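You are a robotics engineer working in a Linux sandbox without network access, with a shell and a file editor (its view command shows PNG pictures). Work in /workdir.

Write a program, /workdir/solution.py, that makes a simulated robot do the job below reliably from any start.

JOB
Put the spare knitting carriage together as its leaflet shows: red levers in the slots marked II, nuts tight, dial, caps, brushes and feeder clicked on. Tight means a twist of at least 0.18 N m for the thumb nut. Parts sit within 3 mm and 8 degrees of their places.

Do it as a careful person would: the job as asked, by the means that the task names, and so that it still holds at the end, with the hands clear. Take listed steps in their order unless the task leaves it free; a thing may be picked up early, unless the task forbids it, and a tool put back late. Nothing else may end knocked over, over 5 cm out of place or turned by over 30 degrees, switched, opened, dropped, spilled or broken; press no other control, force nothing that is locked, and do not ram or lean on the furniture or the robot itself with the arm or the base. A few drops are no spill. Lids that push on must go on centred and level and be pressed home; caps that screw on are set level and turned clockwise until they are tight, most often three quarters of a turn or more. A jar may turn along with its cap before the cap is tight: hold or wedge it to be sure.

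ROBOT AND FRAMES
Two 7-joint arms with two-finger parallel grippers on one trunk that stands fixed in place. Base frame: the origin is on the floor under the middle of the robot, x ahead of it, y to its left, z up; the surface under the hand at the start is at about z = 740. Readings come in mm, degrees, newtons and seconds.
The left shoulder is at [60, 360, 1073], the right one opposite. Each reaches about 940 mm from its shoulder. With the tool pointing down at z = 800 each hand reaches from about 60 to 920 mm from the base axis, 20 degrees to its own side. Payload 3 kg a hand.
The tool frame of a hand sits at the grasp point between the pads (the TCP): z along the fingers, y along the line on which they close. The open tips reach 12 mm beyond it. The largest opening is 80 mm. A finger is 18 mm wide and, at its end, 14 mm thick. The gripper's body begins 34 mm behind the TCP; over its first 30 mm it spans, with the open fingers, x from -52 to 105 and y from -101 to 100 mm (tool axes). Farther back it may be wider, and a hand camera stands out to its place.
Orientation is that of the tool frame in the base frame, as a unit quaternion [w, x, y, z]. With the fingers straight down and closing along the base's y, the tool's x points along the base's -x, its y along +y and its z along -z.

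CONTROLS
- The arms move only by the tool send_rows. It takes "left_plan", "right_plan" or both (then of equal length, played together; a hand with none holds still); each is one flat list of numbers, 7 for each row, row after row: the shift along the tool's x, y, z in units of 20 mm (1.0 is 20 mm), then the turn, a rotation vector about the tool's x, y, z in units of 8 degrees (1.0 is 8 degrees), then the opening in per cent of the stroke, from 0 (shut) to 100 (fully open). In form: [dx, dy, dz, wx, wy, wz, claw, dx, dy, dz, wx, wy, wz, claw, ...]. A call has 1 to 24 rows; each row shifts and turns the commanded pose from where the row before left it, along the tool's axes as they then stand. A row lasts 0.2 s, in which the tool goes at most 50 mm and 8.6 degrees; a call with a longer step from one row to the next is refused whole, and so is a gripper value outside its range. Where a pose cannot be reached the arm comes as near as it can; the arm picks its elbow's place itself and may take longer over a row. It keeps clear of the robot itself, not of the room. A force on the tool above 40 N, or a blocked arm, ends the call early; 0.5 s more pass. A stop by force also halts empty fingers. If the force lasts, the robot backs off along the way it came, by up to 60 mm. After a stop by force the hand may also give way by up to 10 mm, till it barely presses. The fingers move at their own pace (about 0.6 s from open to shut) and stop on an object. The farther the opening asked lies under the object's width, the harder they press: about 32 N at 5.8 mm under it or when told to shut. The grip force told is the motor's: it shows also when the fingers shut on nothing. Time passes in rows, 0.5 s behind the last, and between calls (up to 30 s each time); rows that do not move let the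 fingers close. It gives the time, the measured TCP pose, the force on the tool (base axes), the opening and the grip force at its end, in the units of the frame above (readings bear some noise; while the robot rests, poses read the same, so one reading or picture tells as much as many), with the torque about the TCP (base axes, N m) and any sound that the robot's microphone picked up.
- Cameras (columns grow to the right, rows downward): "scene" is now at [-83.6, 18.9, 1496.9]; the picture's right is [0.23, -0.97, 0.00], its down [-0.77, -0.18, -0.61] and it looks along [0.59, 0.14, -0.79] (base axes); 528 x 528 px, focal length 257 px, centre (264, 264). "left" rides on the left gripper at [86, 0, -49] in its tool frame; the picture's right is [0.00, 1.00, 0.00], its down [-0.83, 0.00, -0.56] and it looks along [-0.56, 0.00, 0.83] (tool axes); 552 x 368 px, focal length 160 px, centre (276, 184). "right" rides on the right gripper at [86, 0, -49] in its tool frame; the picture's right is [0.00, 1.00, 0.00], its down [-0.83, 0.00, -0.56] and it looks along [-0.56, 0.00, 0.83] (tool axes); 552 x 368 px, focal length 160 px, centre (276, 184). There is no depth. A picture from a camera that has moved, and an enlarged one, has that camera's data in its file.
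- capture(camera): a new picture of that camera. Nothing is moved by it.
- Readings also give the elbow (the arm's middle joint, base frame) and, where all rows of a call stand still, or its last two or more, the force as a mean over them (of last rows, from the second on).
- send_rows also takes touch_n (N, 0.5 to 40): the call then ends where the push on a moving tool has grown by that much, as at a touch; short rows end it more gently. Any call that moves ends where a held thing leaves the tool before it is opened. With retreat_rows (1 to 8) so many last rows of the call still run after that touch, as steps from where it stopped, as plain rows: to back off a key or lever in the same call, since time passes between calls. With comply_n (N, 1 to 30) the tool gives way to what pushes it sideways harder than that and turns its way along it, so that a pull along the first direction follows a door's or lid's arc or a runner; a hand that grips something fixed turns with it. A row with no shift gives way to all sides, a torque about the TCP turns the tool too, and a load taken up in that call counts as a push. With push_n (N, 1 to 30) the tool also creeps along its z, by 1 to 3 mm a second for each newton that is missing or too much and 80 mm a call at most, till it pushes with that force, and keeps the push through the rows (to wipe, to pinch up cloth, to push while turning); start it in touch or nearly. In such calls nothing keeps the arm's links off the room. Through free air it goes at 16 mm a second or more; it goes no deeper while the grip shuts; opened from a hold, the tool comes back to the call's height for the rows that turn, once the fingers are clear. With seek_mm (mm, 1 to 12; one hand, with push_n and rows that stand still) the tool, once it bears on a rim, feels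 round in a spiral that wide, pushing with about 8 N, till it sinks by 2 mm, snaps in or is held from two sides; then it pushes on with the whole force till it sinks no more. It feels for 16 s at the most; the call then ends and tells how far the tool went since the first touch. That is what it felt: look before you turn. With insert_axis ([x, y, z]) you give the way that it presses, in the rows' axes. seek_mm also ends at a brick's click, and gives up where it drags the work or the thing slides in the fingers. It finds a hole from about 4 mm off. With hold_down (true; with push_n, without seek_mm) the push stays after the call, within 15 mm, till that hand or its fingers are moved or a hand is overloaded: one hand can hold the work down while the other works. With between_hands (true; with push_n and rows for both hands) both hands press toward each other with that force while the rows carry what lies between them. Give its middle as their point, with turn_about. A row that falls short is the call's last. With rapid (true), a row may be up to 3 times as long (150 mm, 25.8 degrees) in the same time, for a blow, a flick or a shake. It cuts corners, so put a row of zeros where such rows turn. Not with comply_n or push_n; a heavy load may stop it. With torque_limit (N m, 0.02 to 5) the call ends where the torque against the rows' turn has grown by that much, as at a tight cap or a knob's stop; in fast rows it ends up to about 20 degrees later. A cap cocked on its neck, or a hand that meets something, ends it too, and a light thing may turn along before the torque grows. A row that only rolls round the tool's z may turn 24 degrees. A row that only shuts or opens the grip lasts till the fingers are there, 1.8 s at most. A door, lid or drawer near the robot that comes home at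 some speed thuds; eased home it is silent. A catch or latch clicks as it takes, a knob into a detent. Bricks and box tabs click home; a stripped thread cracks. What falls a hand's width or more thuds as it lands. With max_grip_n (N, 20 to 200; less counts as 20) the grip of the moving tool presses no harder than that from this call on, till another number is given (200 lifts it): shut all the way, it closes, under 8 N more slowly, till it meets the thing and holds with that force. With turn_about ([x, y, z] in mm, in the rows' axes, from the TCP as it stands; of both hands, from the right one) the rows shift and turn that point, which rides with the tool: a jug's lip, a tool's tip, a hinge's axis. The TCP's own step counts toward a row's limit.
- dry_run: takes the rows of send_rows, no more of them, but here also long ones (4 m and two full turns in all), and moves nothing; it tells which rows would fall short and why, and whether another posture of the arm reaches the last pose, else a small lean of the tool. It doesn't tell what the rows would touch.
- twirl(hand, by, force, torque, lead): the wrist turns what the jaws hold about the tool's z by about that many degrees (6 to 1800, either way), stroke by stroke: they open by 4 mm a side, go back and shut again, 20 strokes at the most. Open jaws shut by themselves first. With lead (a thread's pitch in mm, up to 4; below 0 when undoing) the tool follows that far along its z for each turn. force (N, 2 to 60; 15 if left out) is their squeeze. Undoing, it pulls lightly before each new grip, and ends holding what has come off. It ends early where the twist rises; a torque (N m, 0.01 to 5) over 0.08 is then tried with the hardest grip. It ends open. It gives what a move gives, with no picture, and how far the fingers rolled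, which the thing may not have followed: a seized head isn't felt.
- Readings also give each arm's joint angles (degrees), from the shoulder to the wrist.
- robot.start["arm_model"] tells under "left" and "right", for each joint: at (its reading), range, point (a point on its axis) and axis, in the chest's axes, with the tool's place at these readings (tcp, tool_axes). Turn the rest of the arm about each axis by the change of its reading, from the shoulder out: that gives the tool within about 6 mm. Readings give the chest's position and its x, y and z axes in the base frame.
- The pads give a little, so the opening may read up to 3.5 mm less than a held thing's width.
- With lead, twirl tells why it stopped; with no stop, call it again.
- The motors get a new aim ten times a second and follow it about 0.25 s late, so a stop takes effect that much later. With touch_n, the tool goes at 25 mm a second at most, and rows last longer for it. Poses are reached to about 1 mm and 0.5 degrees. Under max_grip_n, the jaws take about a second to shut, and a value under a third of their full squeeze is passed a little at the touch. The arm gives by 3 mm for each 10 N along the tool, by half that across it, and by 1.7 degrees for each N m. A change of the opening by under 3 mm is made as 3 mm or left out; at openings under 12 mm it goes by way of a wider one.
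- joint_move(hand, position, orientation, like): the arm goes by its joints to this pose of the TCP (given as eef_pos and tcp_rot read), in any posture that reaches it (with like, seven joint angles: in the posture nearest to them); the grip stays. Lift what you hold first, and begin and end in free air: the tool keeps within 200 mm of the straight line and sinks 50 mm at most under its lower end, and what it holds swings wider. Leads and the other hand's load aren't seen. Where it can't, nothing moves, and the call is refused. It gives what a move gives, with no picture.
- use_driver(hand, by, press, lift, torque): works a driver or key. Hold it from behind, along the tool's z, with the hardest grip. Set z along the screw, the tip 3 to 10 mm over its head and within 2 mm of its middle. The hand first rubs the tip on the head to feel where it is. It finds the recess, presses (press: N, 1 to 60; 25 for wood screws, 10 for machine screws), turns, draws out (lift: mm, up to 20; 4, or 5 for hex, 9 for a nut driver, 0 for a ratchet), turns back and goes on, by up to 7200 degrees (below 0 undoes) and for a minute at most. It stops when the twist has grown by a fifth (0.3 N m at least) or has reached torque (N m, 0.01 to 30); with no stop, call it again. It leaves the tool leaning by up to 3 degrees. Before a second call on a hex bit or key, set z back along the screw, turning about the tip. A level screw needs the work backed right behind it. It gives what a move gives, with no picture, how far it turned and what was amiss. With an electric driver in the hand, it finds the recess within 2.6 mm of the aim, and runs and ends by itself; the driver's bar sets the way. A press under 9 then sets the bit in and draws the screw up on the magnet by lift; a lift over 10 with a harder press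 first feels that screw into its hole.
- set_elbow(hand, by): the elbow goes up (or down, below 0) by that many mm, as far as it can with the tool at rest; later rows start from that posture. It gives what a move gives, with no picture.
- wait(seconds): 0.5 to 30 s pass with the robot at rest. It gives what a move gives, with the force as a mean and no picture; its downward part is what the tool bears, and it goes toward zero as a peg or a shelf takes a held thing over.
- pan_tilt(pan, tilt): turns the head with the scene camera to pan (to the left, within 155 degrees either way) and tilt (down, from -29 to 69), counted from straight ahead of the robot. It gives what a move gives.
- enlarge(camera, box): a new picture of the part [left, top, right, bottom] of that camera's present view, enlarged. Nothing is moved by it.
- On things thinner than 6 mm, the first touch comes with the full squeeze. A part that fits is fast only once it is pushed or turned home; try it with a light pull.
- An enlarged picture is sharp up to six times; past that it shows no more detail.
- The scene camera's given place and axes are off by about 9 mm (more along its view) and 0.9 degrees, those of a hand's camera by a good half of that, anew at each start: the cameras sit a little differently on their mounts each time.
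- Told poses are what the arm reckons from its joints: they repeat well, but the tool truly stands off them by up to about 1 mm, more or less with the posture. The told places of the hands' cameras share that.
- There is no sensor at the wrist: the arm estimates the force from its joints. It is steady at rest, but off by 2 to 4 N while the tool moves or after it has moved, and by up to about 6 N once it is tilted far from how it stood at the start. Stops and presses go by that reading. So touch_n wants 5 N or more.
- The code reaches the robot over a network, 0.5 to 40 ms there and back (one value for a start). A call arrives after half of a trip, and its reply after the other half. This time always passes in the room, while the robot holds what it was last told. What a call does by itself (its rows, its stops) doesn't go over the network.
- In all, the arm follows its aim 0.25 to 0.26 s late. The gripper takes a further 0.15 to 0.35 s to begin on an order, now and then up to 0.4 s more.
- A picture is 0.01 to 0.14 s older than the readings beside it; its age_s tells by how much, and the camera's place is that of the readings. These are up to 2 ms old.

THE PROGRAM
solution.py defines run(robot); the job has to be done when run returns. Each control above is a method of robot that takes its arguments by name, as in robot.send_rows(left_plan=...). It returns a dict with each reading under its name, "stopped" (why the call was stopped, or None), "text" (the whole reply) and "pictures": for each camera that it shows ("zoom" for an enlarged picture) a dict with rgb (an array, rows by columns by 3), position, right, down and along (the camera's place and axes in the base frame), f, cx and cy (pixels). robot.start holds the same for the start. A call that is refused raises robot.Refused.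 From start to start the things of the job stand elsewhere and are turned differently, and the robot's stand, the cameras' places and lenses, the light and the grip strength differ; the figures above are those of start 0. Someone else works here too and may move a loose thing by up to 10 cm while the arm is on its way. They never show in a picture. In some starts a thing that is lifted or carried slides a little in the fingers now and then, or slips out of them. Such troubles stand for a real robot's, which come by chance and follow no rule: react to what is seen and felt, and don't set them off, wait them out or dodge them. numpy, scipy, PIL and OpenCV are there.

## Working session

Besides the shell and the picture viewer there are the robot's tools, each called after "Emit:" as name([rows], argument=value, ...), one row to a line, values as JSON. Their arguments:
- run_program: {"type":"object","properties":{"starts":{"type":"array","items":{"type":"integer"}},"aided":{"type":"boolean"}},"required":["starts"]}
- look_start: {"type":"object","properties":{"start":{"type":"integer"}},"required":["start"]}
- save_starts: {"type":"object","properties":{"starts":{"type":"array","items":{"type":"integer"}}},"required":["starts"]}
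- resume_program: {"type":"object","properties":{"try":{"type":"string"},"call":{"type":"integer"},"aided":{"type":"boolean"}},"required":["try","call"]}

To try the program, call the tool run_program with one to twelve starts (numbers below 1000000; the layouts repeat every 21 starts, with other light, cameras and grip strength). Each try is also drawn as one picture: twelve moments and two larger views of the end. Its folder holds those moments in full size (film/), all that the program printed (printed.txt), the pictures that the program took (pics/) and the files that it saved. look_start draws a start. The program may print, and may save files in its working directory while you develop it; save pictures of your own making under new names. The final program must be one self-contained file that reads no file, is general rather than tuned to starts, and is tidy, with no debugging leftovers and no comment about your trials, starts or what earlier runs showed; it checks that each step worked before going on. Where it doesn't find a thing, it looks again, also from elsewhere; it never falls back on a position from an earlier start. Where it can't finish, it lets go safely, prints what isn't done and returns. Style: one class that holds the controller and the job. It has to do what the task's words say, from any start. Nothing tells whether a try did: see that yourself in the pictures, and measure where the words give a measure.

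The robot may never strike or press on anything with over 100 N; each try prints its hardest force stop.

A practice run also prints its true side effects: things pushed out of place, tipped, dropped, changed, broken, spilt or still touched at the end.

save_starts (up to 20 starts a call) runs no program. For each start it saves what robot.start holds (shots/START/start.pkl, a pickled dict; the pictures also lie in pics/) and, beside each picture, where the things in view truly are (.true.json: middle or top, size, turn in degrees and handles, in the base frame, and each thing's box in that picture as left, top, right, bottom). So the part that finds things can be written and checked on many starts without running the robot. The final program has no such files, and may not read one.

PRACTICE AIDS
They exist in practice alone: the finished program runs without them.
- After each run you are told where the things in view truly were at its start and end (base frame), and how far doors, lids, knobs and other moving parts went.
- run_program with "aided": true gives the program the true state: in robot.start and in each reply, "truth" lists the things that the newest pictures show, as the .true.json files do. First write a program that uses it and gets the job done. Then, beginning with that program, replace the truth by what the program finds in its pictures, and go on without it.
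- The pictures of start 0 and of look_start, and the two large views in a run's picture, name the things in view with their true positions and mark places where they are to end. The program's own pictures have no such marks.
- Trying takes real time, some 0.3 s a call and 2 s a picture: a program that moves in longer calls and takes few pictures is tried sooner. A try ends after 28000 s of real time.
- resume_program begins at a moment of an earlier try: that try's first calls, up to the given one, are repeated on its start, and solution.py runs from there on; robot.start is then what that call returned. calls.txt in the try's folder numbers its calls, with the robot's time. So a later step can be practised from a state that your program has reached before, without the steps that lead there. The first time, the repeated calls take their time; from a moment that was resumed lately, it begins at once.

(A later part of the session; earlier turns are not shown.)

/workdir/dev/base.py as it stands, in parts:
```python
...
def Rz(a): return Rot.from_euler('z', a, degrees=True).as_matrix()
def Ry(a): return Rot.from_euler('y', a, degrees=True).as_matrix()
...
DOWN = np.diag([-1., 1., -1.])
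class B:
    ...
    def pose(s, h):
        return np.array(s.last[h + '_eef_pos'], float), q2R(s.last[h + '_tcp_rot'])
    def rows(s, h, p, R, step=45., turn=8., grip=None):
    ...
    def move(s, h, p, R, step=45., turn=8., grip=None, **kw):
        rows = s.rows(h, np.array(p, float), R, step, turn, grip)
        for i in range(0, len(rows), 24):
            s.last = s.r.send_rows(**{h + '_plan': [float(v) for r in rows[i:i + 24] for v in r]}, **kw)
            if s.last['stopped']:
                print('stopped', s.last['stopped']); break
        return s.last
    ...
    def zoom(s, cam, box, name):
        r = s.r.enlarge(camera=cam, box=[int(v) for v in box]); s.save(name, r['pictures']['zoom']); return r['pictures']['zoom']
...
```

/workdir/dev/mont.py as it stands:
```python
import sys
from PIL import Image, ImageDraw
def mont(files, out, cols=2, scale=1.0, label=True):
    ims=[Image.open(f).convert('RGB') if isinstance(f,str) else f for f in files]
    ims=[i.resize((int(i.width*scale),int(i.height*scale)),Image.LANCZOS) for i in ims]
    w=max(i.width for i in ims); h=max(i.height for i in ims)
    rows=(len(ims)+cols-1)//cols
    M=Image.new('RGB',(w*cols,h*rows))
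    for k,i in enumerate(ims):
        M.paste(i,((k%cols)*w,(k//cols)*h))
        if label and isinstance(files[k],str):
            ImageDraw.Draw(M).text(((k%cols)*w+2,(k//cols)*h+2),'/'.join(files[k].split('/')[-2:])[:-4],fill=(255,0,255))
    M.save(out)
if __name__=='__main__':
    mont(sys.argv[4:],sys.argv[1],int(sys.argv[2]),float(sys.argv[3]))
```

```bash
cd /workdir; cat > dev/e5.py <<'EOF'
def run(robot):
    b = B(robot)
    b.move('right', [450, -400, 1000], DOWN)
    b.move('left', [560, 130, 900], DOWN)
    def pr(tag):
        p, R = b.pose('left'); print(tag, b.last['t'], p, np.round(np.degrees(Rot.from_matrix(R @ DOWN.T).as_rotvec()), 2), b.last['left_contact_force'], b.last['left_wrist_torque'], b.last['left_gripper_width'])
    pr('arr')
    for i in range(2):
        b.last = robot.wait(seconds=0.5); pr('wait')
    for i in range(4):
        b.last = robot.send_rows(left_plan=[0, 0, 0, 0, 0, 0, 100]); pr('zero')
    for d in (.2, .2, .2, .5, .5, -.5, -.5, 1, -1, 5, -5):
        b.last = robot.send_rows(left_plan=[0, d / 20, 0, 0, 0, 0, 100]); pr('dy %s' % d)
    for d in (.3, .3, -.3, -.3, 20, -20):
        b.last = robot.send_rows(left_plan=[d / 20, 0, 0, 0, 0, 0, 100]); pr('dx %s' % d)
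    r = robot.capture(camera='left'); print(r.keys(), r['text'], r['pictures']['left']['position'])
    r = robot.dry_run(left_plan=[-20, 0, 0, 0, 0, 0, 100]); print(r)
    r = robot.dry_run(left_plan=[-2, 0, 0, 0, 0, 0, 100]); print(r)
    r = robot.dry_run(left_plan=[0, 0, 0, 0, 0, -20, 100]); print(r)
    b.move('left', [450, 560, 1000], DOWN)
    for a in (60, 120, 180): b.move('right', [600, -400, 900], Rz(a) @ DOWN)
    print(b.last['right_joint angles'])
    R = Ry(-45) @ Rz(180) @ DOWN
    b.move('right', [800, -400, 800], R)
    for x in (900, 920, 930, 940, 950, 960, 970):
        b.move('right', [x, -400, 800], R); p, Q = b.pose('right')
        print(x, p, np.round(np.degrees(Rot.from_matrix(Q @ R.T).as_rotvec()), 2), b.last['right_joint angles'], b.last['right_contact_force'], b.last['stopped'], b.last['t'])
    print(b.last['text'])
    b.move('right', [900, -400, 800], R); print(b.pose('right')[0], b.last['right_joint angles'])
    for a in (15, 30, -15, -30):
        R = Rz(a) @ Ry(-45) @ Rz(180) @ DOWN
        b.move('right', [910, -400, 800], R); p, Q = b.pose('right')
        print(a, p, np.round(np.degrees(Rot.from_matrix(Q @ R.T).as_rotvec()), 2), b.last['right_joint angles'], b.last['right_contact_force'], b.last['stopped'], b.last['t'])
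EOF
cat dev/base.py dev/e5.py > solution.py
```

```text
(no output)
```

Emit:
run_program(starts=[0], aided=true)

```text
start 0: the program ran to its end; ended at 45 s after 46 calls; force stops 0; side effects: none; picture: runs/007_start0/film.png
truly, at the start (base frame, mm): raising cam middle [416.0, 254.0, 747.0], turned -22.0 degrees; stitch cam middle [773.0, -198.0, 747.0], turned -87.0 degrees; stitch cam middle [681.0, -240.0, 747.0], turned 146.0 degrees; loose hold lever middle [385.0, 178.0, 756.0], turned 108.0 degrees; loose slip lever middle [481.0, 133.0, 756.0], turned -137.0 degrees; loose hold lever middle [584.0, -265.0, 756.0], turned -127.0 degrees; loose slip lever middle [345.0, -201.0, 756.0], turned 67.0 degrees; carriage cover middle [640.0, 480.0, 759.0], turned 96.0 degrees; dial ring middle [484.0, -67.0, 744.0], turned -177.0 degrees; loose carriage handle middle [836.0, 477.0, 766.0], turned 4.0 degrees; counter tripper middle [653.0, -128.0, 749.0], turned -28.0 degrees; sinker plate middle [366.0, 454.0, 749.0], turned 149.0 degrees; numbered dial middle [840.0, -311.0, 748.0], turned 138.0 degrees; handle cap middle [393.0, -94.0, 748.0], turned 140.0 degrees; handle cap middle [461.0, -233.0, 748.0], turned -3.0 degrees; thumb nut middle [393.0, 86.0, 750.0], turned 41.0 degrees
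truly, at the end (base frame, mm): raising cam middle [416.0, 254.0, 747.0], turned -22.0 degrees; stitch cam middle [773.0, -198.0, 747.0], turned -87.0 degrees; stitch cam middle [681.0, -240.0, 747.0], turned 146.0 degrees; loose hold lever middle [385.0, 178.0, 756.0], turned 108.0 degrees; loose slip lever middle [481.0, 133.0, 756.0], turned -137.0 degrees; loose hold lever middle [584.0, -265.0, 756.0], turned -127.0 degrees; loose slip lever middle [345.0, -201.0, 756.0], turned 67.0 degrees; carriage cover middle [640.0, 480.0, 759.0], turned 96.0 degrees; dial ring middle [484.0, -67.0, 744.0], turned -177.0 degrees; loose carriage handle middle [836.0, 477.0, 766.0], turned 4.0 degrees; counter tripper middle [653.0, -128.0, 749.0], turned -28.0 degrees; sinker plate middle [366.0, 454.0, 749.0], turned 149.0 degrees; numbered dial middle [840.0, -311.0, 748.0], turned 138.0 degrees; handle cap middle [393.0, -94.0, 748.0], turned 140.0 degrees; handle cap middle [461.0, -233.0, 748.0], turned -3.0 degrees; thumb nut middle [393.0, 86.0, 750.0], turned 41.0 degrees
mb nut', 'centre': [393.0, 86.0, 750.0], 'size': [26.0, 25.0, 20.0], 'yaw': 41.0, 'tilt': 0, 'foot_top_z': [740.0, 760.0]}], 'pictures': {}}
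[-13.6, 13.5, 9.4, 129.1, -3.7, 37.3, -181.7]
900 [ 899.5 -399.8  800.5] [-0.19 -0.13  0.17] [-6.8, 66.2, 4.4, 74.0, -8.1, -5.1, -178.6] [0.1, 1.6, -3.4] None 34.2
920 [ 920.5 -400.2  799.4] [-0.15 -0.18  0.06] [-6.8, 70.8, 5.2, 64.9, -8.6, -0.7, -178.7] [0.7, -0.5, -2.3] None 35.0
930 [ 929.6 -399.7  800. ] [ 0.32 -0.03  0.13] [-7.2, 73.0, 6.4, 60.5, -8.7, 1.8, -179.3] [-0.7, 1.8, -2.5] None 35.8
940 [ 939.9 -400.2  800.1] [-0.3   0.33  0.12] [-6.7, 75.9, 6.2, 54.5, -8.8, 5.2, -179.4] [-0.5, 0.3, -1.1] None 36.5
950 [ 950.8 -400.   799.4] [ 0.03 -0.39 -0.36] [-6.2, 80.3, 6.6, 46.6, -8.6, 8.1, -179.4] [-1.1, 0.8, -1.0] None 37.2
960 [ 959.8 -399.6  801.3] [-0.15  0.08  0.06] [-5.9, 85.7, 8.0, 35.9, -8.3, 13.8, -181.5] [-1.1, 1.1, -1.4] None 37.9
970 [ 961.8 -399.6  801.2] [-0.19 -0.03  0.17] [-5.4, 88.9, 8.4, 30.0, -7.9, 16.5, -182.3] [-0.3, 1.1, -1.4] None 38.6
t: 38.6
left_eef_pos: [450.0, 559.9, 1001.1]
left_tcp_rot: [0.002, 0.001, 1.0, 0.002]
left_contact_force: [0.0, 1.0, 0.6]
left_wrist_torque: [0.2, -0.15, 0.04]
left_gripper_width: 80.0
left_grip_force: 0.0
left_joint angles: [-10.4, -14.0, -16.7, 144.8, -5.5, 48.6, -23.1]
left_elbow: [56.1, 382.9, 1398.9]
right_eef_pos: [961.8, -399.6, 801.2]
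right_tcp_rot: [0.001, 0.924, 0.002, 0.383]
right_contact_force: [-0.3, 1.1, -1.4]
right_wrist_torque: [-0.04, 0.09, -0.17]
right_gripper_width: 80.0
right_grip_force: 0.1
right_joint angles: [-5.4, 88.9, 8.4, 30.0, -7.9, 16.5, -182.3]
right_elbow: [377.0, -378.0, 997.1]
right hand out of reach, approached as far as the arm can: row 1 (row 1: the arm is stretched; short by 8.0 mm and 0.0 degrees)
right joints allow a turn about the tool's z of: [310.0, -30.0]
chest position: [-0.0, 0.0, 1073.0]
chest axes: [[1.0, 0.0, 0.0], [0.0, 1.0, 0.0], [0.0, 0.0, 1.0]]
head pan, tilt: [13.3, 52.4]
[ 900.1 -400.5  798.6] [-8.7, 66.9, 5.4, 72.8, -18.7, -4.5, -169.3]
15 [ 909.4 -400.   800.3] [-0.17  0.28 -0.25] [-25.1, 74.0, 30.6, 67.3, -29.5, 4.3, -192.0] [0.8, 0.6, -1.4] None 41.0
30 [ 910.4 -399.9  799.7] [ 0.26  0.01 -0.02] [-39.0, 90.1, 61.4, 60.9, -53.3, 22.1, -208.3] [1.8, -0.2, -1.4] None 42.1
-15 [ 910.2 -399.9  800.7] [-0.13 -0.3  -0.09] [-10.4, 68.9, 7.1, 61.8, -69.3, 10.5, -110.7] [-0.5, 0.4, -2.3] None 43.8
-30 [ 909.8 -399.8  800.3] [0.11 0.11 0.44] [-5.0, 67.6, 2.8, 61.4, -67.4, 21.3, -97.2] [-0.2, -0.4, -0.7] None 44.9
```

```bash
cd /workdir; head -c 9000 runs/007_start0/printed.txt | cut -c1-420 | grep -v "^left_\|^right_\|^chest\|^head" | head -50; grep -o "'text': [^}]*'truth'" runs/007_start0/printed.txt | cut -c1-1500
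```

```text
arr 4.0 [559.9 131.1 900.5] [-0.11 -0.11  0.11] [0.2, 0.6, -0.3] [0.09, -0.03, -0.07] 80.0
wait 5.0 [559.9 131.  900.4] [-0.11 -0.11  0.11] [0.2, 0.5, -0.4] [0.09, -0.04, -0.05] 80.0
wait 6.1 [559.9 131.  900.5] [-0.11 -0.11  0.11] [0.2, 0.5, -0.3] [0.1, -0.03, -0.05] 80.0
zero 7.5 [560.  130.  900.7] [-0.11 -0.11  0.11] [-0.3, 0.6, -0.7] [0.12, 0.01, 0.01] 80.0
zero 8.2 [560.  130.1 900.6] [-0.11 -0.11  0.11] [-0.2, 0.6, -0.6] [0.12, 0.0, 0.0] 80.0
zero 9.0 [560.  130.  900.7] [-0.11 -0.11  0.11] [-0.3, 0.6, -0.6] [0.12, 0.0, 0.0] 80.0
zero 9.7 [560.  130.1 900.7] [-0.11 -0.11  0.11] [-0.2, 0.5, -0.7] [0.11, 0.0, 0.0] 80.0
dy 0.2 10.4 [560.  130.1 900.7] [-0.11 -0.11  0.11] [-0.3, 0.5, -0.6] [0.13, 0.0, 0.0] 80.0
dy 0.2 11.1 [560.  130.1 900.7] [-0.11 -0.11  0.11] [-0.3, 0.5, -0.6] [0.13, 0.0, -0.01] 80.0
dy 0.2 11.8 [560.  130.1 900.7] [-0.11 -0.11  0.11] [-0.2, 0.5, -0.6] [0.14, 0.01, 0.0] 80.0
dy 0.5 12.6 [560.  131.3 900.2] [-0.11 -0.11  0.11] [-0.6, -0.7, -0.8] [0.21, -0.07, 0.0] 80.0
dy 0.5 13.3 [560.  131.2 900.3] [-0.11 -0.11  0.11] [-0.7, -0.6, -0.9] [0.21, -0.07, 0.01] 80.0
dy -0.5 14.0 [559.9 131.2 900.2] [-0.11 -0.11  0.11] [-0.6, -0.7, -0.9] [0.21, -0.08, 0.0] 80.0
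dy -0.5 14.7 [560.  131.2 900.2] [-0.11 -0.11  0.11] [-0.7, -0.7, -0.8] [0.2, -0.1, -0.01] 80.0
dy 1 15.4 [560.  131.2 900.2] [-0.11 -0.11  0.11] [-0.6, -0.6, -0.8] [0.2, -0.06, -0.01] 80.0
dy -1 16.1 [560.  131.2 900.2] [-0.11 -0.11  0.11] [-0.7, -0.6, -0.8] [0.21, -0.08, 0.0] 80.0
dy 5 16.9 [559.9 135.3 900.4] [-0.11 -0.11  0.11] [-0.8, 0.1, 0.1] [0.24, -0.09, -0.08] 80.0
dy -5 17.6 [560.1 130.8 900.6] [-0.11  0.    0.11] [0.4, 1.1, -0.8] [0.19, 0.31, -0.05] 80.0
dx 0.3 18.3 [560.  130.8 900.6] [-0.11 -0.11  0.11] [0.5, 1.0, -0.7] [0.21, 0.3, -0.04] 80.0
dx 0.3 19.0 [559.  130.8 900.4] [-0.11 -0.11  0.11] [0.5, 0.0, -0.4] [0.35, 0.3, 0.01] 80.0
dx -0.3 19.8 [559.1 130.8 900.4] [-0.11 -0.11  0.11] [0.6, 0.0, -0.4] [0.33, 0.3, 0.01] 80.0
dx -0.3 20.5 [560.1 131.  900.6] [-0.11 -0.11  0.11] [-0.1, -0.2, 0.8] [0.29, 0.19, 0.06] 80.0
dx 20 21.2 [540.3 131.2 901.1] [-0.11 -0.11  0.11] [0.8, -0.6, -0.6] [0.26, 0.33, 0.01] 80.0
dx -20 21.9 [560.3 130.7 900.6] [-0.11  0.11  0.11] [-1.0, 0.3, 0.5] [-0.04, -0.07, -0.01] 80.0
dict_keys(['stopped', 'text', 'taken', 'truth', 'pictures']) taken [474.2 130.4 949.6]
{'stopped': None, 'text': 'left hand would fall short: row 1 (row 1: the arm is stretched; short by 126.0 mm and 0.0 degrees; no clear posture reaches the last pose from here)', 'left hand would fall short': 'row 1 (row 1: the arm is stretched; short by 126.0 mm and 0.0 degrees; no clear posture reaches the last pose from here)', 'truth': [{'name': 'raising cam', 'centre': [416.0, 254.0, 747.0], 'size': [56.0, 26.0, 
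{'stopped': None, 'text': 'every row is in reach', 'every row is in reach': '', 'truth': [{'name': 'raising cam', 'centre': [416.0, 254.0, 747.0], 'size': [56.0, 26.0, 15.0], 'yaw': -22.0, 'tilt': 0, 'foot_top_z': [740.0, 755.0]}, {'name': 'stitch cam', 'centre': [773.0, -198.0, 747.0], 'size': [38.0, 28.0, 15.0], 'yaw': -87.0, 'tilt': 0, 'foot_top_z': [740.0, 755.0]}, {'name': 'stitch cam', 'centre': [681.0, -240.0,
{'stopped': None, 'text': 'left hand would fall short: row 1 (row 1: joint 7 at its end (1 is at the shoulder); short by 0.0 mm and 20.0 degrees; another posture of the arm reaches the last pose)', 'left hand would fall short': 'row 1 (row 1: joint 7 at its end (1 is at the shoulder); short by 0.0 mm and 20.0 degrees; another posture of the arm reaches the last pose)', 'truth': [{'name': 'raising cam', 'centre': [416
'text': 'left hand would fall short: row 1 (row 1: the arm is stretched; short by 126.0 mm and 0.0 degrees; no clear posture reaches the last pose from here)', 'left hand would fall short': 'row 1 (row 1: the arm is stretched; short by 126.0 mm and 0.0 degrees; no clear posture reaches the last pose from here)', 'truth'
'text': 'every row is in reach', 'every row is in reach': '', 'truth'
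'text': 'left hand would fall short: row 1 (row 1: joint 7 at its end (1 is at the shoulder); short by 0.0 mm and 20.0 degrees; another posture of the arm reaches the last pose)', 'left hand would fall short': 'row 1 (row 1: joint 7 at its end (1 is at the shoulder); short by 0.0 mm and 20.0 degrees; another posture of the arm reaches the last pose)', 'truth'
```

```bash
cd /workdir
cat > dev/e6.py <<'EOF'
def run(robot):
    b = B(robot)
    R = Ry(-7) @ DOWN
    rl = b.rows('left', np.array([390, 400, 1170.]), R); rr = b.rows('right', np.array([390, -230, 1170.]), R)
    n = max(len(rl), len(rr)); z = [[0] * 6 + [100]]
    b.last = robot.send_rows(left_plan=[float(v) for r in rl + z * (n + 1 - len(rl)) for v in r], right_plan=[float(v) for r in rr + z * (n + 1 - len(rr)) for v in r])
    k = 0
    for h, y in (('left', 400), ('right', -230)):
        p, R = b.pose(h)
        C = p + R @ np.array([86., 0, -49]); a = R @ np.array([-0.565, 0, 0.825]); r = R[:, 1]; d = np.cross(a, r)
        for x0, x1 in ((260, 600), (550, 1000)):
            for y0, y1 in ((y - 360, y + 30), (y - 30, y + 360)):
                v = np.array([[x, yy, 750] for x in (x0, x1) for yy in (y0, y1)]) - C
                u, w = 276 + 159.6 * (v @ r) / (v @ a), 184 + 159.6 * (v @ d) / (v @ a)
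                hh = max(np.ptp(w), np.ptp(u) / 1.5) / 2; hw = hh * 1.5
                u = np.clip((u.max() + u.min()) / 2, hw, 552 - hw); w = np.clip((w.max() + w.min()) / 2, hh, 368 - hh)
                b.zoom(h, [round(u - hw), round(w - hh), round(u + hw), round(w + hh)], 's%d' % k); k += 1
EOF
cat dev/base.py dev/e6.py > solution.py
```

```text
(no output)
```

Emit:
run_program(starts=[0,1,16], aided=true)

```text
start 0: the program ran to its end; ended at 4 s after 9 calls; force stops 0; side effects: none; picture: runs/008_start0/film.png
truly, at the start (base frame, mm): raising cam middle [416.0, 254.0, 747.0], turned -22.0 degrees; stitch cam middle [773.0, -198.0, 747.0], turned -87.0 degrees; stitch cam middle [681.0, -240.0, 747.0], turned 146.0 degrees; loose hold lever middle [385.0, 178.0, 756.0], turned 108.0 degrees; loose slip lever middle [481.0, 133.0, 756.0], turned -137.0 degrees; loose hold lever middle [584.0, -265.0, 756.0], turned -127.0 degrees; loose slip lever middle [345.0, -201.0, 756.0], turned 67.0 degrees; carriage cover middle [640.0, 480.0, 759.0], turned 96.0 degrees; dial ring middle [484.0, -67.0, 744.0], turned -177.0 degrees; loose carriage handle middle [836.0, 477.0, 766.0], turned 4.0 degrees; counter tripper middle [653.0, -128.0, 749.0], turned -28.0 degrees; sinker plate middle [366.0, 454.0, 749.0], turned 149.0 degrees; numbered dial middle [840.0, -311.0, 748.0], turned 138.0 degrees; handle cap middle [393.0, -94.0, 748.0], turned 140.0 degrees; handle cap middle [461.0, -233.0, 748.0], turned -3.0 degrees; thumb nut middle [393.0, 86.0, 750.0], turned 41.0 degrees
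truly, at the end (base frame, mm): raising cam middle [416.0, 254.0, 747.0], turned -22.0 degrees; stitch cam middle [773.0, -198.0, 747.0], turned -87.0 degrees; stitch cam middle [681.0, -240.0, 747.0], turned 146.0 degrees; loose hold lever middle [385.0, 178.0, 756.0], turned 108.0 degrees; loose slip lever middle [481.0, 133.0, 756.0], turned -137.0 degrees; loose hold lever middle [584.0, -265.0, 756.0], turned -127.0 degrees; loose slip lever middle [345.0, -201.0, 756.0], turned 67.0 degrees; carriage cover middle [640.0, 480.0, 759.0], turned 96.0 degrees; dial ring middle [484.0, -67.0, 744.0], turned -177.0 degrees; loose carriage handle middle [836.0, 477.0, 766.0], turned 4.0 degrees; counter tripper middle [653.0, -128.0, 749.0], turned -28.0 degrees; sinker plate middle [366.0, 454.0, 749.0], turned 149.0 degrees; numbered dial middle [840.0, -311.0, 748.0], turned 138.0 degrees; handle cap middle [393.0, -94.0, 748.0], turned 140.0 degrees; handle cap middle [461.0, -233.0, 748.0], turned -3.0 degrees; thumb nut middle [393.0, 86.0, 750.0], turned 41.0 degrees

start 1: the program ran to its end; ended at 4 s after 9 calls; force stops 0; side effects: none; picture: runs/008_start1/film.png
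truly, at the start (base frame, mm): raising cam middle [546.0, 39.0, 747.0], turned 146.0 degrees; stitch cam middle [442.0, -243.0, 747.0], turned 166.0 degrees; stitch cam middle [455.0, -165.0, 747.0], turned 26.0 degrees; loose hold lever middle [410.0, 60.0, 756.0], turned -37.0 degrees; loose slip lever middle [539.0, -85.0, 756.0], turned -91.0 degrees; loose hold lever middle [479.0, 44.0, 756.0], turned -87.0 degrees; loose slip lever middle [879.0, -38.0, 756.0], turned 170.0 degrees; carriage cover middle [679.0, 599.0, 759.0], turned 93.0 degrees; dial ring middle [385.0, 145.0, 744.0], turned -16.0 degrees; loose carriage handle middle [864.0, 553.0, 766.0], turned -164.0 degrees; counter tripper middle [725.0, 7.0, 749.0], turned 9.0 degrees; sinker plate middle [410.0, 385.0, 747.0], turned -102.0 degrees; numbered dial middle [296.0, -115.0, 748.0], turned -57.0 degrees; handle cap middle [634.0, -11.0, 748.0], turned 102.0 degrees; handle cap middle [538.0, -151.0, 748.0], turned -28.0 degrees; thumb nut middle [766.0, -143.0, 750.0], turned -36.0 degrees
truly, at the end (base frame, mm): raising cam middle [546.0, 39.0, 747.0], turned 146.0 degrees; stitch cam middle [442.0, -243.0, 747.0], turned 166.0 degrees; stitch cam middle [455.0, -165.0, 747.0], turned 26.0 degrees; loose hold lever middle [410.0, 60.0, 756.0], turned -37.0 degrees; loose slip lever middle [539.0, -85.0, 756.0], turned -91.0 degrees; loose hold lever middle [479.0, 44.0, 756.0], turned -87.0 degrees; loose slip lever middle [879.0, -38.0, 756.0], turned 170.0 degrees; carriage cover middle [679.0, 599.0, 759.0], turned 93.0 degrees; dial ring middle [385.0, 145.0, 744.0], turned -16.0 degrees; loose carriage handle middle [864.0, 553.0, 766.0], turned -164.0 degrees; counter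 tripper middle [725.0, 7.0, 749.0], turned 9.0 degrees; sinker plate middle [410.0, 385.0, 747.0], turned -102.0 degrees; numbered dial middle [296.0, -115.0, 748.0], turned -57.0 degrees; handle cap middle [634.0, -11.0, 748.0], turned 102.0 degrees; handle cap middle [538.0, -151.0, 748.0], turned -28.0 degrees; thumb nut middle [766.0, -143.0, 750.0], turned -36.0 degrees

start 16: the program ran to its end; ended at 3 s after 9 calls; force stops 0; side effects: none; picture: runs/008_start16/film.png
truly, at the start (base frame, mm): raising cam middle [405.0, 294.0, 747.0], turned -157.0 degrees; stitch cam middle [343.0, -29.0, 747.0], turned -89.0 degrees; stitch cam middle [461.0, 11.0, 747.0], turned 121.0 degrees; loose hold lever middle [871.0, 7.0, 756.0], turned -54.0 degrees; loose slip lever middle [470.0, 237.0, 756.0], turned -34.0 degrees; loose hold lever middle [554.0, -55.0, 756.0], turned -77.0 degrees; loose slip lever middle [497.0, 86.0, 756.0], turned 27.0 degrees; carriage cover middle [608.0, 557.0, 759.0], turned -59.0 degrees; dial ring middle [703.0, -27.0, 744.0], turned 20.0 degrees; loose carriage handle middle [872.0, 593.0, 766.0], turned 34.0 degrees; counter tripper middle [767.0, 50.0, 749.0], turned -150.0 degrees; sinker plate middle [395.0, 533.0, 754.0], turned 119.0 degrees; numbered dial middle [643.0, -139.0, 748.0], turned 70.0 degrees; handle cap middle [498.0, -55.0, 748.0], turned -113.0 degrees; handle cap middle [800.0, -32.0, 748.0], turned 49.0 degrees; thumb nut middle [864.0, -133.0, 750.0], turned 135.0 degrees
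truly, at the end (base frame, mm): raising cam middle [405.0, 294.0, 747.0], turned -157.0 degrees; stitch cam middle [343.0, -29.0, 747.0], turned -89.0 degrees; stitch cam middle [461.0, 11.0, 747.0], turned 121.0 degrees; loose hold lever middle [871.0, 7.0, 756.0], turned -54.0 degrees; loose slip lever middle [470.0, 237.0, 756.0], turned -34.0 degrees; loose hold lever middle [554.0, -55.0, 756.0], turned -77.0 degrees; loose slip lever middle [497.0, 86.0, 756.0], turned 27.0 degrees; carriage cover middle [608.0, 557.0, 759.0], turned -59.0 degrees; dial ring middle [703.0, -27.0, 744.0], turned 20.0 degrees; loose carriage handle middle [872.0, 593.0, 766.0], turned 34.0 degrees; counter tripper middle [767.0, 50.0, 749.0], turned -150.0 degrees; sinker plate middle [395.0, 533.0, 754.0], turned 119.0 degrees; numbered dial middle [643.0, -139.0, 748.0], turned 70.0 degrees; handle cap middle [498.0, -55.0, 748.0], turned -113.0 degrees; handle cap middle [800.0, -32.0, 748.0], turned 49.0 degrees; thumb nut middle [864.0, -133.0, 750.0], turned 135.0 degrees
```

```bash
cd /workdir; ls runs; R=$(ls -d runs/*_start16); python3 dev/mont.py /tmp/m.png 4 .75 $R/s{4,5,0,1,6,7,2,3}.png $(ls -d runs/*_start1 | tail -1)/s{4,5,0,1,6,7,2,3}.png
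```

```text
002_start1
003_start0
004_start0
005_start0
006_start0
007_start0
008_start0
008_start1
008_start16
```

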